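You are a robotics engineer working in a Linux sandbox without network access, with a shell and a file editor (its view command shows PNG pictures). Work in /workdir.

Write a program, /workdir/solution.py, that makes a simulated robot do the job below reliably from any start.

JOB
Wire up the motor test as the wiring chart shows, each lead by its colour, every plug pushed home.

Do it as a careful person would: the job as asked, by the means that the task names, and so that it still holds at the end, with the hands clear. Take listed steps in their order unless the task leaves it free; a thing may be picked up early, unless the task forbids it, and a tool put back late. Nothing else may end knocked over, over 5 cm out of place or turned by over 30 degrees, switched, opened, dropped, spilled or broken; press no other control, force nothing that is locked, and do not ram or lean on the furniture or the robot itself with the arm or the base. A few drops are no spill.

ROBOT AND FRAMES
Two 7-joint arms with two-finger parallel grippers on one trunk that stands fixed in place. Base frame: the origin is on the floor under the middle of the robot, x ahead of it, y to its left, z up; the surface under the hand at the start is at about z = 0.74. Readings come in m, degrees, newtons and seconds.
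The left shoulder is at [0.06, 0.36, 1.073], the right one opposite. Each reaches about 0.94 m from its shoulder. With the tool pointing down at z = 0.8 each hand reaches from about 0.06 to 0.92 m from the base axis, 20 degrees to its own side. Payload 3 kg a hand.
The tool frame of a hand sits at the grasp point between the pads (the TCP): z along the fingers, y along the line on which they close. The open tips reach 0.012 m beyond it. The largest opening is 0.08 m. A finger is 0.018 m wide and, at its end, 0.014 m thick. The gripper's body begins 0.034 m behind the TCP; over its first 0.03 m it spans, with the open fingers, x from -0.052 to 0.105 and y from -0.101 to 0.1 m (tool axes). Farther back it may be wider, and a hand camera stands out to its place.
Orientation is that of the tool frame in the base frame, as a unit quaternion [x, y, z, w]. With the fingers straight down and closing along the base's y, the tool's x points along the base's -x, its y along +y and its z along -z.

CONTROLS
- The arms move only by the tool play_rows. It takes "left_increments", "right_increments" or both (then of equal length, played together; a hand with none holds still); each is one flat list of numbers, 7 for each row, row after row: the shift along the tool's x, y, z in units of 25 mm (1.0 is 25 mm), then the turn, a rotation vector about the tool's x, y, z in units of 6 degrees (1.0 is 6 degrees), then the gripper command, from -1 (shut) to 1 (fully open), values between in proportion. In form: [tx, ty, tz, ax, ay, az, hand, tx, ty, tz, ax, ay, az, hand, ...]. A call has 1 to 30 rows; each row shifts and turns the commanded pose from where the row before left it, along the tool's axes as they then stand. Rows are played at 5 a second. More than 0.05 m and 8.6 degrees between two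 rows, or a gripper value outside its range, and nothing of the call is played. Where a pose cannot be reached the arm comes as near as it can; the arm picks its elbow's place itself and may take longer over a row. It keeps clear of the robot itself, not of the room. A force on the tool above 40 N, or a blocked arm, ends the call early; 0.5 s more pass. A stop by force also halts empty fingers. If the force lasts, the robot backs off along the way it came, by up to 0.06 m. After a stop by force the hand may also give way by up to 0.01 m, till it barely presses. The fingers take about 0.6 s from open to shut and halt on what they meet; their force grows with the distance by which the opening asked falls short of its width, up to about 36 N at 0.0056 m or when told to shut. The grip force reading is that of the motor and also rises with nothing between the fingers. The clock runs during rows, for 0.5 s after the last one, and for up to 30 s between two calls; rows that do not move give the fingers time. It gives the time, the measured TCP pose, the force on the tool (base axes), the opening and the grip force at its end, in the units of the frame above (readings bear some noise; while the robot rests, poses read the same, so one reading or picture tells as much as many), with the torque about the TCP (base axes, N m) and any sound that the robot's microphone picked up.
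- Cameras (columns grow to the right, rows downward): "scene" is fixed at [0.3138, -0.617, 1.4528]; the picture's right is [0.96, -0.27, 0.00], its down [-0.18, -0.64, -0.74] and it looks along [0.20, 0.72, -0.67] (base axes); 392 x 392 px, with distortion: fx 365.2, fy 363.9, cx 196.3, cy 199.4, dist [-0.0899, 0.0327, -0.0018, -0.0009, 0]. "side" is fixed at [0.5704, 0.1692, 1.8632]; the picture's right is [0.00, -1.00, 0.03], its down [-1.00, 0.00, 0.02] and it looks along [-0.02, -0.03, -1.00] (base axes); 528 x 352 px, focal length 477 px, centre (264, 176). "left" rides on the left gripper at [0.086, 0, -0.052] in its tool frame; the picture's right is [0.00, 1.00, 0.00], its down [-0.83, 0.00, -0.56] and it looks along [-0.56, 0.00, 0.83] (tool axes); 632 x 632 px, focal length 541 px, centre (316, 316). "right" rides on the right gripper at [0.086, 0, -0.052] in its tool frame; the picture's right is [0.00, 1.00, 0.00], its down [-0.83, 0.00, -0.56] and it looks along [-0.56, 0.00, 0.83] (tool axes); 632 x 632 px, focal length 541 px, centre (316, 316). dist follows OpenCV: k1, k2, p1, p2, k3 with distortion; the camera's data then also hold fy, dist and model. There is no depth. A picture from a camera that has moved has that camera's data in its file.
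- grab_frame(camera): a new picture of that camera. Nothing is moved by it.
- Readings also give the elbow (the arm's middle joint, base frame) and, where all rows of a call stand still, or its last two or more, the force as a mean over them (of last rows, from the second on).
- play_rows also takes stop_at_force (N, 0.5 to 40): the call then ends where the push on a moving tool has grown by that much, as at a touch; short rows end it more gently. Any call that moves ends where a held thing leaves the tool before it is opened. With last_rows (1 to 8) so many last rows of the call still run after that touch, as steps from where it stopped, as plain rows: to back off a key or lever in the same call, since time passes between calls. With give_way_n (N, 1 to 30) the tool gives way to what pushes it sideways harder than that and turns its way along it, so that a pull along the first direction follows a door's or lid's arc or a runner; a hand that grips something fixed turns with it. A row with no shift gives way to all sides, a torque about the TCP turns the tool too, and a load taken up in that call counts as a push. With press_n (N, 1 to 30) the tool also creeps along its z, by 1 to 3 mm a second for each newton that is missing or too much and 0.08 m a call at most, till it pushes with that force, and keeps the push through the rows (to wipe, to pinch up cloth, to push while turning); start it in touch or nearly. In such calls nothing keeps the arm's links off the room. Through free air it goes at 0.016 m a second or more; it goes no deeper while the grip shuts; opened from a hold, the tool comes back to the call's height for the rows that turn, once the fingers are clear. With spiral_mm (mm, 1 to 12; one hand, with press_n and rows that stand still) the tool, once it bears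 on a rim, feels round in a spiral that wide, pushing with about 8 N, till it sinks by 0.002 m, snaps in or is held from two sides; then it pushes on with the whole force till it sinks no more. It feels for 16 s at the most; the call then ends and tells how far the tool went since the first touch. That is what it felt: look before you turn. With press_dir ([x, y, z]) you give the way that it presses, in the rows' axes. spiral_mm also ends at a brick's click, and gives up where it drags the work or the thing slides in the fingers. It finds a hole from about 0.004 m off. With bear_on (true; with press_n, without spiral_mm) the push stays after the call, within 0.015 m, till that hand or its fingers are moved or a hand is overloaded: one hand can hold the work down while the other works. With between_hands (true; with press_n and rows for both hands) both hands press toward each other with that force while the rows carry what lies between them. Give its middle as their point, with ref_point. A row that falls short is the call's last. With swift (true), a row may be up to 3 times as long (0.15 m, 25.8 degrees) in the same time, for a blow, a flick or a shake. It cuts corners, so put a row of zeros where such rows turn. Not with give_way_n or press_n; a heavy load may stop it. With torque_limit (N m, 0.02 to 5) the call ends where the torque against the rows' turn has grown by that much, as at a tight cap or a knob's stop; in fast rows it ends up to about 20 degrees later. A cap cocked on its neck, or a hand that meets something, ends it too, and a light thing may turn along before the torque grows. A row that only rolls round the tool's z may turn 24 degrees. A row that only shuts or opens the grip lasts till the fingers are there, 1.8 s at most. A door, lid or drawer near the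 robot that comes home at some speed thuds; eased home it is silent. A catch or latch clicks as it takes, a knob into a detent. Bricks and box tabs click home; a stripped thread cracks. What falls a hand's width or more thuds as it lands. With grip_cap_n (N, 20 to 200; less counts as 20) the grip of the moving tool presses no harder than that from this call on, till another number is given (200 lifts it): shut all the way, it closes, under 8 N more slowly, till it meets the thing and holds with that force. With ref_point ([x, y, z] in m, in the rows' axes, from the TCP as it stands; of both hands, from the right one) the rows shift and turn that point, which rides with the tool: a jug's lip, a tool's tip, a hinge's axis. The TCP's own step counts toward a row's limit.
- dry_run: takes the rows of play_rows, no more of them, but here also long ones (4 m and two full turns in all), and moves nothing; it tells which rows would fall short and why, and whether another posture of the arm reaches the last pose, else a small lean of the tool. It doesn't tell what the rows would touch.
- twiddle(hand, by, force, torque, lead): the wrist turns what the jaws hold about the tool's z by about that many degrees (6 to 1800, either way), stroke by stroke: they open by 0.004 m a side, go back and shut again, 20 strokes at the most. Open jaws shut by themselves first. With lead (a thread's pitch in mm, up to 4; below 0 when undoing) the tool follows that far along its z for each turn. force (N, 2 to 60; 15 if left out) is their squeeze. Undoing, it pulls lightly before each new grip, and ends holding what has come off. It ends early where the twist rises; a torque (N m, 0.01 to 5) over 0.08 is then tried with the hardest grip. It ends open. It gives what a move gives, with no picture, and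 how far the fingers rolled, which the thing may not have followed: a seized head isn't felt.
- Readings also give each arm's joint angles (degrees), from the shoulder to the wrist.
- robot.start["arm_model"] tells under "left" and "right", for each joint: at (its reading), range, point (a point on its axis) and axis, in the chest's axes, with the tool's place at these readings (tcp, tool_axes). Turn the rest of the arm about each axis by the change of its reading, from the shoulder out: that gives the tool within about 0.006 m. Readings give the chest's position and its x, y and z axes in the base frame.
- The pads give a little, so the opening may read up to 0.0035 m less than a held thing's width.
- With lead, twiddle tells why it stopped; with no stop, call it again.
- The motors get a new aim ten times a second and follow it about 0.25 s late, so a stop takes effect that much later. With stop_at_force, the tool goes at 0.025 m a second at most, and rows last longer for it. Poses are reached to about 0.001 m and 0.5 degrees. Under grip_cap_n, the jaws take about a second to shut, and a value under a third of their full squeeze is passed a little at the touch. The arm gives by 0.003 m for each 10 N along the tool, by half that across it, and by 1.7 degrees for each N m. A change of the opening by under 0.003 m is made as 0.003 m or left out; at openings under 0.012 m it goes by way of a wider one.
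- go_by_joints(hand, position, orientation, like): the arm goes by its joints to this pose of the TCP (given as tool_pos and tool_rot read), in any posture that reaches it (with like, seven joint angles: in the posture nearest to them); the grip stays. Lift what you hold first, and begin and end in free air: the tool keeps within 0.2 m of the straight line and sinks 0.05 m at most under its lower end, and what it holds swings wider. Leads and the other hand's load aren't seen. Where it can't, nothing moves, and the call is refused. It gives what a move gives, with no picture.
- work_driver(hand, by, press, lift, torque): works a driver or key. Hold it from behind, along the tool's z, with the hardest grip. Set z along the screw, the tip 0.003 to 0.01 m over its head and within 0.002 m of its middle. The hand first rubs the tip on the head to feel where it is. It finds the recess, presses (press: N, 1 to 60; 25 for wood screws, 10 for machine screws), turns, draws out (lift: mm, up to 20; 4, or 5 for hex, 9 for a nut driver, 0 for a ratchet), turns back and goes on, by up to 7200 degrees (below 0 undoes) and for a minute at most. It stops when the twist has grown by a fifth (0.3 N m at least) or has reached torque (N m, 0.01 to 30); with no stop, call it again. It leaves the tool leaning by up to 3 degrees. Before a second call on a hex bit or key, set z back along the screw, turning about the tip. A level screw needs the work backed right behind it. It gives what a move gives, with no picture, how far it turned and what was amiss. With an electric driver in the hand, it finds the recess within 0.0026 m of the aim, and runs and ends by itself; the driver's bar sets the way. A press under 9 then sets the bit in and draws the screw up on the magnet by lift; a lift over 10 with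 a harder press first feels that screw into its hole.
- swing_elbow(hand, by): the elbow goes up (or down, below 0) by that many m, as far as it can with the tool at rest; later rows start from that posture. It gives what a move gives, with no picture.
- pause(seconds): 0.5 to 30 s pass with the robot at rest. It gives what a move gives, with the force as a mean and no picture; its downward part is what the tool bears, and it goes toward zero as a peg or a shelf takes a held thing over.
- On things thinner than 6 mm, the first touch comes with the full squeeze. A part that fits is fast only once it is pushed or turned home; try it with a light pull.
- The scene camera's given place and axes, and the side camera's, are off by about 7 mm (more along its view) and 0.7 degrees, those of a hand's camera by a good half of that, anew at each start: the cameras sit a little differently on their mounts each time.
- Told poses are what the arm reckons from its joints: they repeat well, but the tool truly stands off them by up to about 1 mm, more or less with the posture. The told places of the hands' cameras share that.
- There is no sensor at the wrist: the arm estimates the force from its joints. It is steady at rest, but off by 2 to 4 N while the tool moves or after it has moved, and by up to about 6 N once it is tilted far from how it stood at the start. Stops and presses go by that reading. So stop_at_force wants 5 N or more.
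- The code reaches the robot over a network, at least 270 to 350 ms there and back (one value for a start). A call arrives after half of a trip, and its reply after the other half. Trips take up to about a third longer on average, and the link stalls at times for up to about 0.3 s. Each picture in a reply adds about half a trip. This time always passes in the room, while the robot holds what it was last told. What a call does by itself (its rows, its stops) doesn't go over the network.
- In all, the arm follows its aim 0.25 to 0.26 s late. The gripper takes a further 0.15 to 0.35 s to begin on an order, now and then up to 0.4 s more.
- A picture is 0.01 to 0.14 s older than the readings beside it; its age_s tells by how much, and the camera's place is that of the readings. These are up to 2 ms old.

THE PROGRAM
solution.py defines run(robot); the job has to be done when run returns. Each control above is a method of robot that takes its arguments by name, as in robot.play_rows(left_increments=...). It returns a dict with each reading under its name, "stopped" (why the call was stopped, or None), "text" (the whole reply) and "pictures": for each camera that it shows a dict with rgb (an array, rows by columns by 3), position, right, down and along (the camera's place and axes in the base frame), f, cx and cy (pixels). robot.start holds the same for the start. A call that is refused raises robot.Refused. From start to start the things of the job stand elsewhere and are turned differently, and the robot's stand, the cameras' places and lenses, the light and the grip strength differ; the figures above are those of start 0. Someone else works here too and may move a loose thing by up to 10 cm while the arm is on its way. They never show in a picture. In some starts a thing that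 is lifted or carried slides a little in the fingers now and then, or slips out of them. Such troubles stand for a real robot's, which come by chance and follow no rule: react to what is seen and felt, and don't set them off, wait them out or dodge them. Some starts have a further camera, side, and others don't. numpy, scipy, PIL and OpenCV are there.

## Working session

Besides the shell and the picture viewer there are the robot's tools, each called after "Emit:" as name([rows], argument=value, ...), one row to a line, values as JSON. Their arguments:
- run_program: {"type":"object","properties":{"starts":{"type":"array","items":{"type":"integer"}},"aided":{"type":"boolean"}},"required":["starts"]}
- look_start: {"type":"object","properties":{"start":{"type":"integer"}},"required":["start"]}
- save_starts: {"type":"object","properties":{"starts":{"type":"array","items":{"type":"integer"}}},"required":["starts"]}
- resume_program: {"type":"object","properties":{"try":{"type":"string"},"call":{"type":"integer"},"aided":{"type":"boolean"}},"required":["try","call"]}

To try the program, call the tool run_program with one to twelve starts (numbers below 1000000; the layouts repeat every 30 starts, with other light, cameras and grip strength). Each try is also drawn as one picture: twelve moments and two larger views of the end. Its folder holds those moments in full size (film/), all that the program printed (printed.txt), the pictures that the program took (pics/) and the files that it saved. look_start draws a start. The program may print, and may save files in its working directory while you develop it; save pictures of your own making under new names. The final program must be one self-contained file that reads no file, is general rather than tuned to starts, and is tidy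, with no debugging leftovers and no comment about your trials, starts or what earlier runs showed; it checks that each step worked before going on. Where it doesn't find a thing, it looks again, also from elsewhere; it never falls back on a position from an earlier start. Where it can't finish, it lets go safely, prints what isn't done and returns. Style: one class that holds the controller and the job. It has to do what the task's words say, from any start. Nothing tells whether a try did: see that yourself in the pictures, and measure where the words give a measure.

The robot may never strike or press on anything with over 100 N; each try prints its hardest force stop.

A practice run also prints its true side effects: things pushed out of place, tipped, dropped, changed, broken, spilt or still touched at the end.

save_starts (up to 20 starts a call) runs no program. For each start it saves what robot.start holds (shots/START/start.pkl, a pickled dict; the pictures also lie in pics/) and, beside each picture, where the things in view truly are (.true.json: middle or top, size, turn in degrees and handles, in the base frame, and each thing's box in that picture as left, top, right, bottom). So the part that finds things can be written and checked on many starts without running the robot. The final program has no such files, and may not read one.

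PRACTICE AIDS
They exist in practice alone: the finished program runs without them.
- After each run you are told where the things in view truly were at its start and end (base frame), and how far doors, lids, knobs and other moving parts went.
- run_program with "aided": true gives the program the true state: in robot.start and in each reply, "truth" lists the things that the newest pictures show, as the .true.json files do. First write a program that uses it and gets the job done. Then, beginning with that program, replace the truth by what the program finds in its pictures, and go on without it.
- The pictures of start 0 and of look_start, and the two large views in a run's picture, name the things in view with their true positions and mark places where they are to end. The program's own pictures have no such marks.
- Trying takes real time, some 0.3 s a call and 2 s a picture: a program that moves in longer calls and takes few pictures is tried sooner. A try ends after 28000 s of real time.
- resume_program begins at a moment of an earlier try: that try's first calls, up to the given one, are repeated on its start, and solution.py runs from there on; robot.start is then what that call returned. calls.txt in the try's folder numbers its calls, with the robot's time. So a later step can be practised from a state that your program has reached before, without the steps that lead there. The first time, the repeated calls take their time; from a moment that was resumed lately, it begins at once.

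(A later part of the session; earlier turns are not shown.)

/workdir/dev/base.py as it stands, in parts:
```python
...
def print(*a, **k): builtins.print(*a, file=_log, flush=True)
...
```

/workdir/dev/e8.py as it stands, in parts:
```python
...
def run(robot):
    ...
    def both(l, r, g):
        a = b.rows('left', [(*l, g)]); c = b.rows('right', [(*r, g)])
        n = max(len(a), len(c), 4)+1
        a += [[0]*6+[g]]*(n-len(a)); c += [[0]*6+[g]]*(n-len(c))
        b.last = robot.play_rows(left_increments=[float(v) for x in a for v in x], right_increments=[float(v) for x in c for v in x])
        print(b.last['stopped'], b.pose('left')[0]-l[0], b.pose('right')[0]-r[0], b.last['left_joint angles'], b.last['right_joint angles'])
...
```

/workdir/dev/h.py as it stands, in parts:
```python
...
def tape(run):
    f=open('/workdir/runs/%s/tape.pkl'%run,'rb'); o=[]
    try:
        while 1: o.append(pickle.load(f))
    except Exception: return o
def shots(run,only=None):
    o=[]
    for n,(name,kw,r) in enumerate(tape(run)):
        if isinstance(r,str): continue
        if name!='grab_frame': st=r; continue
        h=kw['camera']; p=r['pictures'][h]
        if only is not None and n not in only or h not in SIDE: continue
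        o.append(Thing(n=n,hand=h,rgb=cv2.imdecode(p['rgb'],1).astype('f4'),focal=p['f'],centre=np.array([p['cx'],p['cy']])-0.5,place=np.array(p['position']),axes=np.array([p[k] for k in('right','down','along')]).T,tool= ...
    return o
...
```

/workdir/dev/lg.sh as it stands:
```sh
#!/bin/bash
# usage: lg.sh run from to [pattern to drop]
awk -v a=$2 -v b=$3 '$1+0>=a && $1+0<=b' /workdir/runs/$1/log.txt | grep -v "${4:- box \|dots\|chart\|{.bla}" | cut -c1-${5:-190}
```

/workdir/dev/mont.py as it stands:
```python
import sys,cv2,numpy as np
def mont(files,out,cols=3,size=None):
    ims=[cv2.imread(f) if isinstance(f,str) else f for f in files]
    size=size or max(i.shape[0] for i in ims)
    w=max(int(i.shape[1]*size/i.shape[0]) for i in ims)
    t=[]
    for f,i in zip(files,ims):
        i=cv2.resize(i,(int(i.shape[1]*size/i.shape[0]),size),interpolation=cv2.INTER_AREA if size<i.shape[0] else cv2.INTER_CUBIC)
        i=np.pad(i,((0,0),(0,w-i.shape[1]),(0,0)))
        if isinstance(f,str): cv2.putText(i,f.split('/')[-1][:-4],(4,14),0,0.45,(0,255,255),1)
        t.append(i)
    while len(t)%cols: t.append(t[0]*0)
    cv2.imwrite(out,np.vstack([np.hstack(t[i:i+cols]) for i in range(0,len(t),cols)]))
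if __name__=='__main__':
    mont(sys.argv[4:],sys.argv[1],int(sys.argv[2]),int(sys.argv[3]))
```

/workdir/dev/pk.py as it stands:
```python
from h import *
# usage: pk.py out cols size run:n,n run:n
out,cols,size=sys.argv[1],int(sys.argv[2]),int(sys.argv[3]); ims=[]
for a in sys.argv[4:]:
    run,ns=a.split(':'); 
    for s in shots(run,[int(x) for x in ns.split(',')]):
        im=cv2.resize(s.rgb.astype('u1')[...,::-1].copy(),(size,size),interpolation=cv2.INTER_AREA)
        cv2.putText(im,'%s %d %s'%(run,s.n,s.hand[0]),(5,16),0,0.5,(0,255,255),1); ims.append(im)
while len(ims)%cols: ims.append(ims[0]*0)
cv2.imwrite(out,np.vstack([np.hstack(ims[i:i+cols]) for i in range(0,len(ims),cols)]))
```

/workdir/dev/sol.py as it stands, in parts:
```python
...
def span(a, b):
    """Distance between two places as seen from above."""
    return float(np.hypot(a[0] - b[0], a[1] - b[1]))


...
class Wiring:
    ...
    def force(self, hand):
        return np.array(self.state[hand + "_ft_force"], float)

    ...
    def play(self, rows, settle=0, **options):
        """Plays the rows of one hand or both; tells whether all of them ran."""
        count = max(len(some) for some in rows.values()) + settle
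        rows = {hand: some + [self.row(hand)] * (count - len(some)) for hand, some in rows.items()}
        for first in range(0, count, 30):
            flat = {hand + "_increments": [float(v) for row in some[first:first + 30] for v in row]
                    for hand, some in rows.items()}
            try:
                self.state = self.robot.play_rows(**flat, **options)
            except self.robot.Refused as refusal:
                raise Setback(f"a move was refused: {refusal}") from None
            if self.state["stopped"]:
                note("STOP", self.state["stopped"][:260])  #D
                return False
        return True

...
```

```bash
cd /workdir/dev; python3 - <<'EOF'
from h import *
import glob
rows=[]
for d in sorted(glob.glob('../runs/022_*')):
    run=d.split('/')[-1]; T=tape(run)
    for n,(name,kw,r) in enumerate(T):
        if name=='play_rows' and kw.get('press_n',0)>20:
            h='left' if 'left_increments' in kw else 'right'
            def tz(k):
                r=T[k][2]; p=r[h+'_tool_pos']
                c=[t for t in r.get('truth') or [] if t['name'].endswith('plug') and span(t['centre'],p)<0.012 and t['centre'][2]>0.77]
                return (c[0]['centre'][2],c[0]['tilt']) if c else (0,0)
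            z=[T[k][2][h+'_tool_pos'][2] for k in (n-1,n,n+1)]
            t=[tz(k) for k in (n-1,n,n+1,n+2)]
            if t[1][0]==0: continue
            home=min((0.783,0.801,0.821),key=lambda x:abs(x+0.003-t[1][0]))
            rows.append((run[9:],n,r.get('heard'),round((z[0]-z[1])*1000,1),round((z[2]-z[1])*1000,1),[round((x[0]-home)*1000) for x in t],[x[1] for x in t],r[h+'_mean force'][2],np.hypot(*r[h+'_ft_force'][:2]).round(1),r[h+'_ft_force'][2],round(r['clock']-T[n-1][2]['clock'],1)))
for r in rows:
    if r[2]!='snap' or any(r[5][1:]) : print(*r)
ok=[r for r in rows if r[2]=='snap' and not any(r[5][1:])]
print(len(ok)); 
for k in (3,4,7,8,9,10): print(k,np.percentile([r[k] for r in ok],[0,10,50,90,100]))
print(np.bincount([r[6][0] for r in ok]),np.bincount([r[6][1] for r in ok]),np.bincount([r[6][3] for r in ok]))
EOF
```

```text
11 257 None 2.6 0.0 [6, 4, 4, 4] [2, 3, 3, 1] 22.52 14.6 26.2 2.4
2 39 None 4.4 0.0 [9, 5, 5, 5] [2, 4, 4, 1] 22.51 12.1 25.8 2.5
4 77 None 5.8 0.0 [9, 4, 4, 5] [1, 4, 3, 1] 21.28 6.7 24.6 2.5
4 219 None 2.4 0.1 [7, 5, 5, 5] [1, 4, 3, 0] 21.79 7.7 25.5 2.5
4 364 None 2.6 0.1 [6, 4, 4, 5] [1, 4, 3, 0] 22.4 9.0 25.4 2.5
6 176 snap 5.7 0.7 [7, 1, 2, 2] [1, 2, 2, 2] 21.65 5.4 25.0 2.5
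6 312 None 4.4 -0.1 [7, 3, 3, 3] [0, 3, 3, 1] 22.21 6.8 26.2 2.5
76
3 [3.7  6.5  6.85 9.3  9.8 ]
4 [0.  0.  0.  0.1 0.1]
7 [10.73  19.725 20.525 21.265 24.83 ]
8 [ 2.3   7.3  10.65 12.9  15.4 ]
9 [ 1.1 25.1 26.  27.2 29.4]
10 [1.6 2.4 2.5 2.5 2.6]
[21 45  9  0  1] [18 43 13  2] [30 43  3]
```

```bash
cd /workdir; dev/lg.sh 022_start8 149 192 'swing\|xxx' 150 | sed 's/TRUE.*//;s/ q \[.*//;s/: the force on.*//'; dev/lg.sh 022_start8 410 420 'swing\|xxx' 150 | sed 's/TRUE.*//;s/ q \[.*//;s/: the force on.*//'; cd dev; python3 pk.py ../v/a.png 4 400 022_start8:$(grep " grasp black" ../runs/022_start8/log.txt | awk '{print $1}' | paste -sd,)
```

```text
149  321    fingers right 0.024 0.0239 0.0
150  323    move right [0.4803 0.1893 0.99  ] [165.  -0.  -1.] err [ 0.7  0.  -0.5] F [-2.   0.2 -1.5] w 0.0239
150  323 ===== black ['supply NEG', 'stand A']
152  331    move right [ 0.504  -0.2368  0.8551] [-7.  0.  0.] err [-1.3  0.3 -0.7] F [-1.5  0.7 -0.6] w 0.0199
153  331 grasp black right [ 0.5015 -0.255   0.755 ] [-35.   0.   0.] cost 3.9 score 0.69 [ 0.5015 -0.255   0.7458] 157 
154  334    move right [ 0.5015 -0.255   0.79  ] [-35.   0.   0.] err [1.3 0.1 0.7] F [-1.3  0.  -1.8] w 0.025
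155  336 STOP stopped in row 8 (right hand)
155  336    move right [ 0.5015 -0.255   0.755 ] [-35.   0.   0.] err [0.8 0.4 8.8] F [-1.7  0.3  0.5] w 0.025
156  338 STOP stopped in row 2 (right hand)
156  338    move right [ 0.5015 -0.255   0.755 ] [-35.   0.   0.] err [0.6 1.3 8.9] F [-1.3 -1.5 -0.8] w 0.0252
157  339    move right [ 0.5336 -0.2688  0.7897] [-35.   0.   0.] err [-1.3 -0.8  0.3] F [-2.8  0.  -2.5] w 0.025
158  342 STOP stopped in row 8 (right hand)
158  342    move right [ 0.5336 -0.2688  0.7547] [-35.   0.   0.] err [ 1.4 -0.3  7.6] F [-1.6  0.1 -1.4] w 0.025
159  343    move right [ 0.5336 -0.2688  0.7547] [-35.   0.   0.] err [-0.9 -0.3  0.2] F [-1.5  0.9 -1.8] w 0.025
160  345    move right [ 0.5015 -0.255   0.755 ] [-35.   0.   0.] err [0.5 0.5 0.6] F [-1.5 -0.9 -1.4] w 0.025
161  351    fingers right 0 0.0189 42.9
162  353    fingers right 0.024800000000000003 0.0248 0.1
162  353 SETBACK the fingers did not close on the black plug alone
163  355    move right [ 0.5021 -0.2546  0.95  ] [-36.  -0.  -0.] err [-0.9 -0.8 -0.7] F [-1.8  0.7 -2.6] w 0.0248
163  355 ===== black ['supply NEG', 'stand A']
164  360    move right [ 0.504  -0.2368  0.8551] [-7.  0.  0.] err [0.5 0.1 0.6] F [-2.1 -0.4 -0.9] w 0.0197
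165  360 grasp black right [ 0.4867 -0.2341  0.7551] [-33.   6.   0.] cost 5.7 score 0.40 [ 0.4872 -0.2333  0.7459] 147 
166  363    move right [ 0.4867 -0.2341  0.7901] [-33.   6.   0.] err [-0.9 -0.  -0.5] F [-1.1 -1.  -1.3] w 0.0197
167  365 STOP stopped in row 7 (right hand)
167  365    move right [ 0.4867 -0.2341  0.7551] [-33.   6.   0.] err [ 0.  -0.1 10.6] F [-1.6  1.4 -0.3] w 0.0197
168  367 STOP stopped in row 3 (right hand)
168  367    move right [ 0.4867 -0.2341  0.7551] [-33.   6.   0.] err [ 0.   0.4 10.6] F [-1.9  0.3  0. ] w 0.0197
169  368    move right [ 0.5161 -0.253   0.79  ] [-33.   6.   0.] err [ 0.1  0.2 -0.3] F [-2.4 -0.2 -2.8] w 0.0197
170  370 STOP stopped in row 7 (right hand)
170  370    move right [ 0.5161 -0.253   0.755 ] [-33.   6.   0.] err [ 0.2  0.4 10.4] F [ 0.6  0.1 -1.1] w 0.0197
171  372 STOP stopped in row 3 (right hand)
171  372    move right [ 0.5161 -0.253   0.755 ] [-33.   6.   0.] err [-0.   0.7 10.4] F [-3.1 -0.3  0.6] w 0.0199
171  372 SETBACK the fingers did not close on the black plug alone
172  374    move right [ 0.5161 -0.2523  0.95  ] [-33.   6.  -0.] err [ 1.1 -0.5 -0.3] F [-1.  -1.6 -1.6] w 0.0239
174  380    move right [ 0.42 -0.48  1.1 ] [0. 0. 0.] err [-0.3  0.5  0.7] F [-0.8 -2.2 -1.6] w 0.0239
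175  382    move left [0.5746 0.47   1.1541] [ 0.  0. 22.] err [-0.6 -0.3 -0.3] F [ 0.7 -0.1 -1.8] w 0.0441
175  382    move right [ 0.5746 -0.36    1.1541] [ 0.  0. 22.] err [-0.1 -1.   0.2] F [-3.4 -1.  -3.5] w 0.0439
178  385    move left [0.6346 0.24   1.1541] [ 0.  0. 22.] err [-0.7 -0.5  0.2] F [ 0.7  0.5 -1.1] w 0.0441
178  385    move right [ 0.6346 -0.1     1.1541] [ 0.  0. 22.] err [-0.7  0.8  0.3] F [-2.7 -1.4 -3.1] w 0.0439
181  390    move left [0.3542 0.2    1.1171] [0. 0. 3.] err [ 1.6  0.4 -0.4] F [ 0.8 -0.6 -0.1] w 0.0441
181  390    move right [ 0.3542 -0.14    1.1171] [0. 0. 3.] err [ 1.7 -0.2 -0.1] F [-1.6 -1.2 -2. ] w 0.0439
183  390 ===== black ['supply NEG', 'stand A']
185  401    move right [ 0.4881 -0.2322  0.8552] [-56.   0.   0.] err [-0.4 -0.6  0.3] F [ 0.   0.6 -2.1] w 0.0298
186  401 grasp black right [ 0.4878 -0.2348  0.7551] [-56.   0.   0.] cost 12.4 score 0.41 [ 0.4878 -0.2348  0.7459] 148 
187  404    move right [ 0.4878 -0.2348  0.7901] [-56.   0.   0.] err [-0.5  0.2 -0.3] F [-0.3  0.6 -1.8] w 0.0298
188  406 STOP stopped in row 7 (right hand)
188  406    move right [ 0.4878 -0.2348  0.7551] [-56.   0.   0.] err [-0.2  0.3  3.5] F [-3.1 -1.2 -0.4] w 0.0298
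189  408 STOP stopped in row 1 (right hand)
189  408    move right [ 0.4878 -0.2348  0.7551] [-56.   0.   0.] err [-0.6  0.3  3.1] F [-2.7 -0.3 -1.6] w 0.0298
190  409    move right [ 0.5176 -0.2531  0.7901] [-56.   0.   0.] err [ 0.5 -0.2 -0.5] F [-2.9  1.4 -0.3] w 0.0298
191  412 STOP stopped in row 7 (right hand)
191  412    move right [ 0.5176 -0.2531  0.7551] [-56.   0.   0.] err [ 0.5 -0.   8.8] F [-2.2  0.7  2.3] w 0.0298
192  413 STOP stopped in row 2 (right hand)
192  413    move right [ 0.5176 -0.2531  0.7551] [-56.   0.   0.] err [0.6 0.1 8.8] F [-1.   0.2 -0.1] w 0.0298
192  413 SETBACK the fingers did not close on the black plug alone
411  882    move right [ 0.5013 -0.2556  0.8551] [-20.   0.   0.] err [-1.2 -0.4 -0.1] F [-0.1 -0.3 -1.5] w 0.0199
412  882 grasp black right [ 0.5001 -0.2557  0.7551] [-18.   6.   0.] cost 21.4 score 0.54 [ 0.4966 -0.2535  0.7459] 162 
413  885    move right [ 0.5001 -0.2557  0.7901] [-18.   6.   0.] err [0.1 0.7 0.4] F [-3.1  1.  -2.1] w 0.0199
414  887 STOP stopped in row 8 (right hand)
414  887    move right [ 0.5001 -0.2557  0.7551] [-18.   6.   0.] err [0.5 0.  7.3] F [-2.2  0.9 -2.1] w 0.0199
415  889 STOP stopped in row 2 (right hand)
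415  889    move right [ 0.5001 -0.2557  0.7551] [-18.   6.   0.] err [0.7 0.3 7.5] F [-2.1  0.4 -0.2] w 0.0199
416  890    move right [ 0.5334 -0.2666  0.7899] [-18.   6.   0.] err [-0.3 -0.2  0.1] F [-1.2  0.2 -3. ] w 0.0199
417  893    move right [ 0.5334 -0.2666  0.7549] [-18.   6.   0.] err [-0.6 -0.  -0.2] F [-0.9 -1.  -0.9] w 0.0199
418  895    move right [ 0.5001 -0.2557  0.7551] [-18.   6.   0.] err [ 0.8 -0.3 -0.1] F [-0.5  0.6 -1.8] w 0.0199
419  897    fingers right 0 0.0042 42.9
420  898    fingers right 0.02 0.0202 0.1
420  898 SETBACK the fingers did not close on the black plug alone
```

View /workdir/v/a.png

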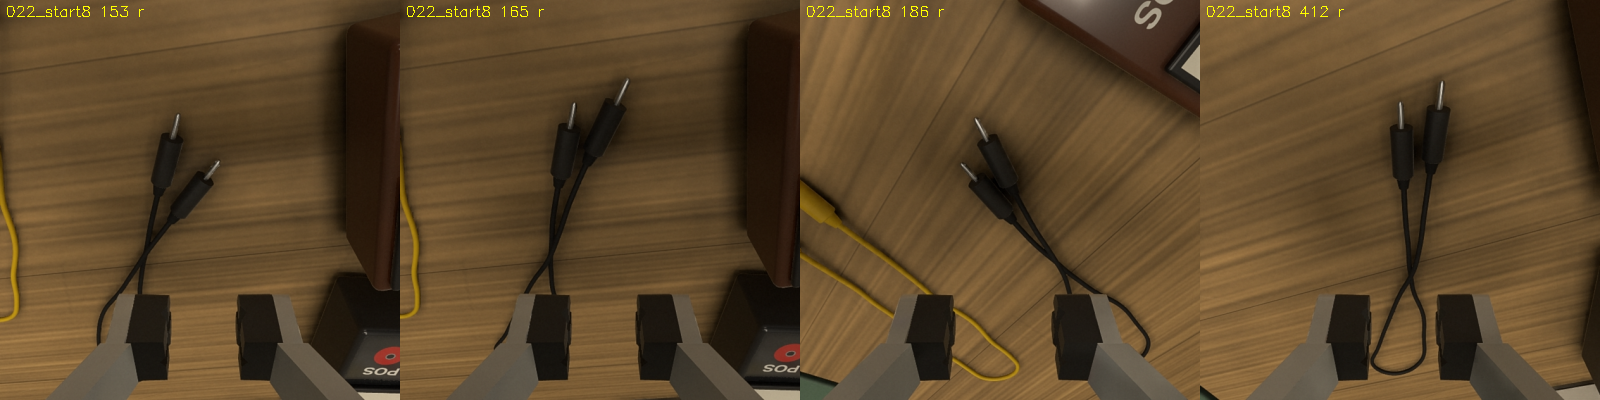

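```bash
cd /workdir; f='s/TRUE.*//;s/ q \[.*//;s/: the force on.*//'; dev/lg.sh 022_start10 228 246 'xxx' 150 | sed "$f"; echo; dev/lg.sh 022_start10 396 446 'move\|fingers' 170 | sed 's/ q \[.*//' | cut -c1-150; grep "seated\| box " runs/022_start10/log.txt | tail -n +6 | cut -c1-250
```

```text
228  498    move right [ 0.5489 -0.0128  1.0503] [ 90.   0. -74.] err [ 0.3  0.3 -0.3] F [-2.7  1.1  1.5] w 0.0264
229  503    move left [0.549  0.0765 1.0152] [45.  0.  0.] err [-0.1  0.   0. ] F [-1.3  0.1  0.3] w 0.0109
229  503    move right [ 0.42 -0.48  1.1 ] [90.  0.  0.] err [ 1.3 -0.3  0.9] F [-1.5  1.7  0.8] w 0.0264
229  503 insert stand B left yaw -100.0
230  507    swing left [ 0.6367 -0.057   0.9687] [-100.    0.   -0.] [ 35  34   2  84  -1  61 -64] None
231  509    move left [ 0.6367 -0.057   0.8717] [-100.    0.   -0.] err [0.9 0.1 0.1] F [-1.4 -0.6 -0.7] w 0.0105
232  509 held score 3.85 sides 0.42 face 0.86 front [ 0.7 -1.3 21.4] slant 0.7 
232  509 ring [ 0.6 -1.5  0. ] 0.28
233  512    move left [ 0.6382 -0.0586  0.8214] [-100.    0.   -1.] err [ 0.1 -0.   0.2] F [-1.  -1.7 -0.2] w 0.0105
234  512 held score 3.68 sides 0.42 face 0.79 front [ 0.7 -1.3 21.4] slant -0.0 
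234  512 ring [-0.6 -0.2  0. ] 0.31
235  514    move left [ 0.6376 -0.059   0.8104] [-100.    0.    0.] err [-0.4 -0.7 -0. ] F [ 0.4 -0.7 -1.4] w 0.0105
236  516    move left [ 0.6376 -0.059   0.8104] [-100.    0.    0.] err [ 0.2 -0.2  0.1] F [ 0.7 -0.6 -0.7] w 0.0105
237  517 peck (0, 0) start [ 0.3 -0.1  3.1] end [ 0.2  0.2 -3.3] depth 3.3 F [ 1.1 -1.7  3.1]
238  518 peck (0, 0) start [ 0.3 -0.1  3.1] end [ 0.2  0.2 -6.8] depth 6.8 F [ 1.4 -2.1  3. ]
239  520 STOP stopped in row 4 (left hand)
239  520 press 26 True [ 0.6367 -0.0573  0.7595] F [-2.  -1.3  1.1] w 0.0105
240  522 home stand B True [-0.   0.1 13.7] tip_error 0.8
241  524    fingers left 0.024 0.0236 0.1
242  526    move left [ 0.6377 -0.0589  0.99  ] [-100.   -0.    0.] err [-0.3  0.5 -2.2] F [-2.1 -1.9 -1. ] w 0.0236
242  526 ===== blue ['ammeter NEG']
243  529    swing left [0.42 0.48 1.1 ] [-90.   0.   0.] [ -17  -31   -1  145   -1   66 -108] None
244  533    swing right [ 0.3782 -0.1     1.0511] [ 0.  0. 15.] [ 53 -16 -16 137   5  71  35] None
245  535    move right [ 0.3782 -0.1     1.0511] [ 0.  0. 15.] err [-0.2 -0.7  0.3] F [-1.8  0.8  1.7] w 0.0443

396  842 peck (0, 0) start [ 0.5 -0.3  4.7] end [ 2.2  0.2 -2.8] depth 7.3 F [5.4 3.  4.2]
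397  844 peck (0, 0) start [ 0.5 -0.3  4.7] end [ 2.4  0.3 -3.4] depth 7.9 F [3.1 2.2 8.8]
401  849 peck (1.3, 0) start [0.3 0.1 3.8] end [ 1.2  0.1 -3.5] depth 8.1 F [1.8 2.8 6.2]
402  850 peck (1.3, 0) start [0.3 0.1 3.8] end [ 1.3  0.3 -4.1] depth 8.7 F [0.4 2.5 9.2]
406  855 peck (-1.3, 0) start [-0.8 -0.4  3. ] end [ 3.  -0.   0.1] depth 4.5 F [-6.6 -0.7 10. ]
409  859 peck (0, 1.4) start [0.2 0.1 3.9] end [0.5 0.1 3.8] depth 0.7 F [-5.4  1.5 20.5]
412  863 peck (0, -1.4) start [-0.2  0.   3.3] end [ 2.  -1.3 -2.8] depth 3.5 F [-1.   0.2  4.3]
413  864 peck (0, -1.4) start [-0.2  0.   3.3] end [ 2.  -1.3 -3.3] depth 4.0 F [-3.1 -1.   8.5]
416  868 peck (2.6, 0) start [ 0.  -0.   3.4] end [ 0.   0.2 -0. ] depth 0.7 F [-5.4 -0.5 12.6]
419  872 peck (-2.6, 0) start [ 0.1 -0.6  3.6] end [-0.1  0.1 -2.7] depth 3.4 F [-3.9  2.8  6.1]
420  873 peck (-2.6, 0) start [ 0.1 -0.6  3.6] end [-0.1  0.1 -3.1] depth 3.8 F [-5.4  2.   9.3]
424  878 peck (1.3, 1.4) start [ 0.2 -0.4  3.2] end [ 0.1 -0.7 -0. ] depth 0.7 F [-1.9  1.2  9.2]
428  883 peck (-1.3, -1.4) start [-0.3  0.2  2.9] end [ 1.1 -1.6 -2.9] depth 3.6 F [1.1 0.6 3. ]
429  884 peck (-1.3, -1.4) start [-0.3  0.2  2.9] end [ 1.4 -1.4 -3.5] depth 4.2 F [-2.7 -0.2  8.7]
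432  888 peck (1.3, -1.4) start [ 0.1 -0.1  3.5] end [ 0.1  0.6 -0.3] depth 1.0 F [-7.8 -0.4 10.7]
435  892 peck (-1.3, 1.4) start [0.5 0.  3.2] end [ 1.1  1.2 -2.2] depth 2.9 F [0.3 2.9 6.5]
436  894 peck (-1.3, 1.4) start [0.5 0.  3.2] end [ 1.3  1.1 -3.3] depth 4.0 F [-1.5  2.5 10.2]
437  895 SLID the yellow plug did not find the socket ammeter POS
439  903    swing right [ 0.7511 -0.1869  0.9703] [-35.   0.   0.] [17 35 -3 83  2 62 48] None
439  903 insert ammeter POS right yaw 181.18431388136798
440  909    swing right [ 0.7514 -0.1856  0.9683] [181.   0.  -1.] [  12   35    2   83   -1   63 -166] None
442  911 held score 3.56 sides 0.75 face 1.00 front [-4.1 -0.4 19.9] slant -10.7 TRUE [[-1.6, 0.1, 8.2, -8.0, 11]]
442  911 ring [-3.7 -0.6  0. ] 0.44
444  914 held score 3.30 sides 0.83 face 1.00 front [-3.6 -0.6 19.8] slant -11.0 TRUE [[-1.3, -0.7, 8.6, -8.0, 1]]
444  914 ring [0.1 0.1 0. ] 0.64
446  920 peck (0, 0) start [ 0.1 -0.   3. ] end [-0.  -0.2 -3.3] depth 3.3 F [-4.3  1.3  6.1]
490 1019 seated {'stand D': 0.96, 'voltmeter POS': 0.0, 'voltmeter NEG': 0.0, 'stand C': 0.98, 'stand A': 0.99, 'supply NEG': 0.93, 'stand B': 0.98, 'ammeter NEG': 0.99, 'supply POS': 0.94, 'switch IN': 0.94, 'ammeter POS': 0.98, 'switch OUT': 0.98}
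501 1035 box voltmeter [(([ 0.541, -0.136]), -15, 0.95), (([0.81 , 0.126]), 12, 0.9), (([0.814, 0.16 ]), -3, 0.85)]
```

```bash
cd /workdir; f='s/ q \[.*//;s/: the force on.*//'; dev/lg.sh 022_start10 378 400 'fingers' 170 | sed "$f"; echo; dev/lg.sh 022_start2 452 478 'fingers\|move' 170 | sed "$f";  dev/lg.sh 022_start2 505 520 'fingers\|move' 170 | sed "$f"; for s in 2 5 11; do grep "seated\| box " runs/022_start$s/log.txt | tail -n +6 | sed "s/'[a-zA-Z ]*': 0.[6-9][0-9]*,\? \?//g" | cut -c1-150; grep "box voltmeter" runs/022_start$s/log.txt | head -1 | cut -c1-70; done; cd dev;  python3 pk.py ../v/a.png 4 400 022_start10:$(grep " ring " ../runs/022_start10/log.txt | awk '$1>380 && $1<446{print $1}' | paste -sd,) 022_start2:$(grep " ring " ../runs/022_start2/log.txt | awk '$1>452{print $1}' | paste -sd,)
```

```text
379  810    move right [ 0.5501 -0.2669  1.0163] [-90.   0. 125.] err [ 0.8 -0.8 -0.1] F [-4.5  0.6  1.5] w 0.0295
380  810 held score 0.00 sides 0.92 face 1.00 front [ 0.8 -1.8 22.4] slant 0.2 TRUE [[0.5, -1.9, 11.0, -267.0, 126]]
381  812    move right [ 0.549  -0.267   1.0176] [-90.   0. 125.] err [-0.3  0.8  0.4] F [-4.3 -0.6  0.8] w 0.0295
384  817    move left [ 0.5491 -0.1772  1.0514] [-90.   0. -75.] err [ 0.1 -0.6 -0.7] F [-2.  -1.4 -2. ] w 0.0264
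385  821    move right [ 0.5488 -0.2664  1.0179] [-45.   0.   0.] err [-0.1  0.1 -0.1] F [-1.2  1.4  0.7] w 0.0112
385  821    move left [0.42 0.48 1.1 ] [-90.   0.   0.] err [2.5 0.7 0.6] F [-0.1 -0.6 -0.2] w 0.0264
385  821 insert ammeter POS right yaw 181.18833688097877
386  827    swing right [ 0.75   -0.1849  0.9673] [181.   0.  -0.] [  13   35    2   84   -1   62 -166] None
387  829    move right [ 0.75   -0.1849  0.8883] [181.   0.  -0.] err [ 0.3 -0.3 -0. ] F [-0.1  3.   2.5] w 0.0112
388  829 held score 3.57 sides 0.83 face 0.93 front [-0.8 -0.7 21.5] slant 0.0 TRUE [[-0.2, -0.2, 9.3, -6.0, 1]]
388  829 ring [0.6 0.1 0. ] 0.53
389  832    move right [ 0.7515 -0.1858  0.8386] [181.   0.  -0.] err [ 0.1 -0.   0.2] F [-1.5  1.3  2.5] w 0.0112
390  832 held score 3.18 sides 0.62 face 1.00 front [-0.4 -0.5 21.1] slant 0.9 TRUE [[0.4, 0.2, 9.8, -6.0, 1]]
390  832 ring [ 0.4 -0.5  0. ] 0.54
391  835    move right [ 0.7518 -0.1861  0.8273] [181.   0.  -1.] err [-0.3  0.3 -0.1] F [-2.   1.9  2.3] w 0.0112
392  837 peck (0, 0) start [-0.4  0.3  2.9] end [-0.4  0.3 -3.4] depth 3.4 F [-5.5  1.7  7.3]
393  838 peck (0, 0) start [-0.4  0.3  2.9] end [-0.2  0.2 -4.6] depth 4.6 F [-6.8  1.9 10. ]
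395  841    move right [ 0.7486 -0.1861  0.8227] [181.   0.  -1.] err [ 0.3 -0.5  1.7] F [-0.7  2.8  3.3] w 0.0112
396  842 peck (0, 0) start [ 0.5 -0.3  4.7] end [ 2.2  0.2 -2.8] depth 7.3 F [5.4 3.  4.2]
397  844 peck (0, 0) start [ 0.5 -0.3  4.7] end [ 2.4  0.3 -3.4] depth 7.9 F [3.1 2.2 8.8]
399  846    move right [ 0.7473 -0.1862  0.8227] [181.   0.  -1.] err [0.5 0.8 0.5] F [0.1 2.1 2.5] w 0.0112
400  848    move right [ 0.7473 -0.1862  0.8227] [181.   0.  -1.] err [0.2 0.1 0.8] F [0.9 3.3 2.4] w 0.0112

453  964 insert switch OUT right yaw 180.0
454  970    swing right [ 0.7434 -0.0043  0.9699] [180.   0.  -0.] [  24   49    6   59   -5   72 -150] None
456  972 held score 2.86 sides 0.75 face 1.00 front [-0.4 -0.2 22.6] slant 0.5 TRUE [[-0.9, -0.5, 11.7, 13.0, 1]]
456  972 ring [2. 1. 0.] 0.24
458  976 held score 3.91 sides 0.75 face 1.00 front [-0.1 -0.4 22.9] slant 0.1 TRUE [[-0.7, -0.1, 11.8, 12.0, 1]]
458  976 ring [0.2 0.2 0. ] 0.25
461  982 peck (0, 0) start [-0.   0.2  2.3] end [-0.3 -0.1 -2.5] depth 2.5 F [-3.7 -1.2  3.5]
462  983 peck (0, 0) start [-0.   0.2  2.3] end [-0.  -0.3 -4.3] depth 4.3 F [-3.3 -1.4  4.9]
466  988 peck (0, 0) start [-0.1  0.1  4. ] end [ 1.3 -0.1  4. ] depth 0.3 F [-3.9 -2.  17.8]
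469  992 peck (1.3, 0) start [-0.4 -0.   3.8] end [-0.3  0.4 -0. ] depth 0.3 F [-3.6  0.   8.8]
473  997 peck (-1.3, 0) start [ 0.7 -0.3  3. ] end [-0.  -0.2 -3.7] depth 4.0 F [-0.4 -0.5  3.2]
474  998 peck (-1.3, 0) start [ 0.7 -0.3  3. ] end [ 0.2 -0.2 -4.7] depth 5.0 F [ 0.  -1.5  5.7]
477 1002 peck (0, 1.4) start [-0.1  0.2  2.8] end [ 1.3  1.2 -3.2] depth 3.5 F [1.8 2.  4.7]
478 1004 peck (0, 1.4) start [-0.1  0.2  2.8] end [ 1.2  1.  -4.7] depth 5.0 F [1.8 0.9 6.2]
505 1037 SLID the yellow plug did not find the socket switch OUT
507 1046    swing right [ 0.7471 -0.0049  0.9708] [-35.   0.   0.] [30 50 -4 58  3 73 61] None
507 1046 insert switch OUT right yaw 180.0
508 1052    swing right [ 0.745  -0.0044  0.9706] [180.   0.  -0.] [  25   49    4   58   -3   72 -151] None
510 1053 held score 3.41 sides 0.62 face 1.00 front [-1.2 -0.9 21.8] slant -3.6 TRUE [[-0.8, -0.6, 11.2, 12.0, 3]]
510 1053 ring [0.2 0.6 0. ] 0.23
512 1056 held score 3.48 sides 0.71 face 1.00 front [-1.9 -0.4 22.5] slant -3.9 TRUE [[-1.3, -0.6, 11.3, 12.0, 1]]
512 1056 ring [-0.2 -0.8  0. ] 0.28
514 1061 peck (0, 0) start [-0.1  0.1  2.8] end [-0.6  0.1 -3.5] depth 3.5 F [-0.5 -1.2  4.4]
515 1062 peck (0, 0) start [-0.1  0.1  2.8] end [-0.6 -0.1 -4.8] depth 4.8 F [-1.4 -1.7  7.3]
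516 1065 press 26 True [ 0.7468 -0.0041  0.7767] F [-8.3 -6.4 25.9] w 0.011
517 1067 home switch OUT True [ 1.  -0.1 14.1] tip_error 1.4
520 1074    swing left [0.42 0.48 1.1 ] [0. 0. 0.] [-20 -31   1 145   0  66 -19] None
524 1081 seated {'switch IN': 0.0, }
  9   10 box voltmeter [(([ 0.574, -0.086]), -7, 1.2), (([ 0.579, -0.0
482 1010 seated {'ammeter POS': 0.03, }
  9   10 box voltmeter [(([ 0.523, -0.212]), -2, 1.19), (([ 0.526, -0.
455  937 seated {'supply POS': 0.24, }
  9    9 box voltmeter [(([ 0.567, -0.206]), 7, 1.24), (([ 0.566, -0.1
```

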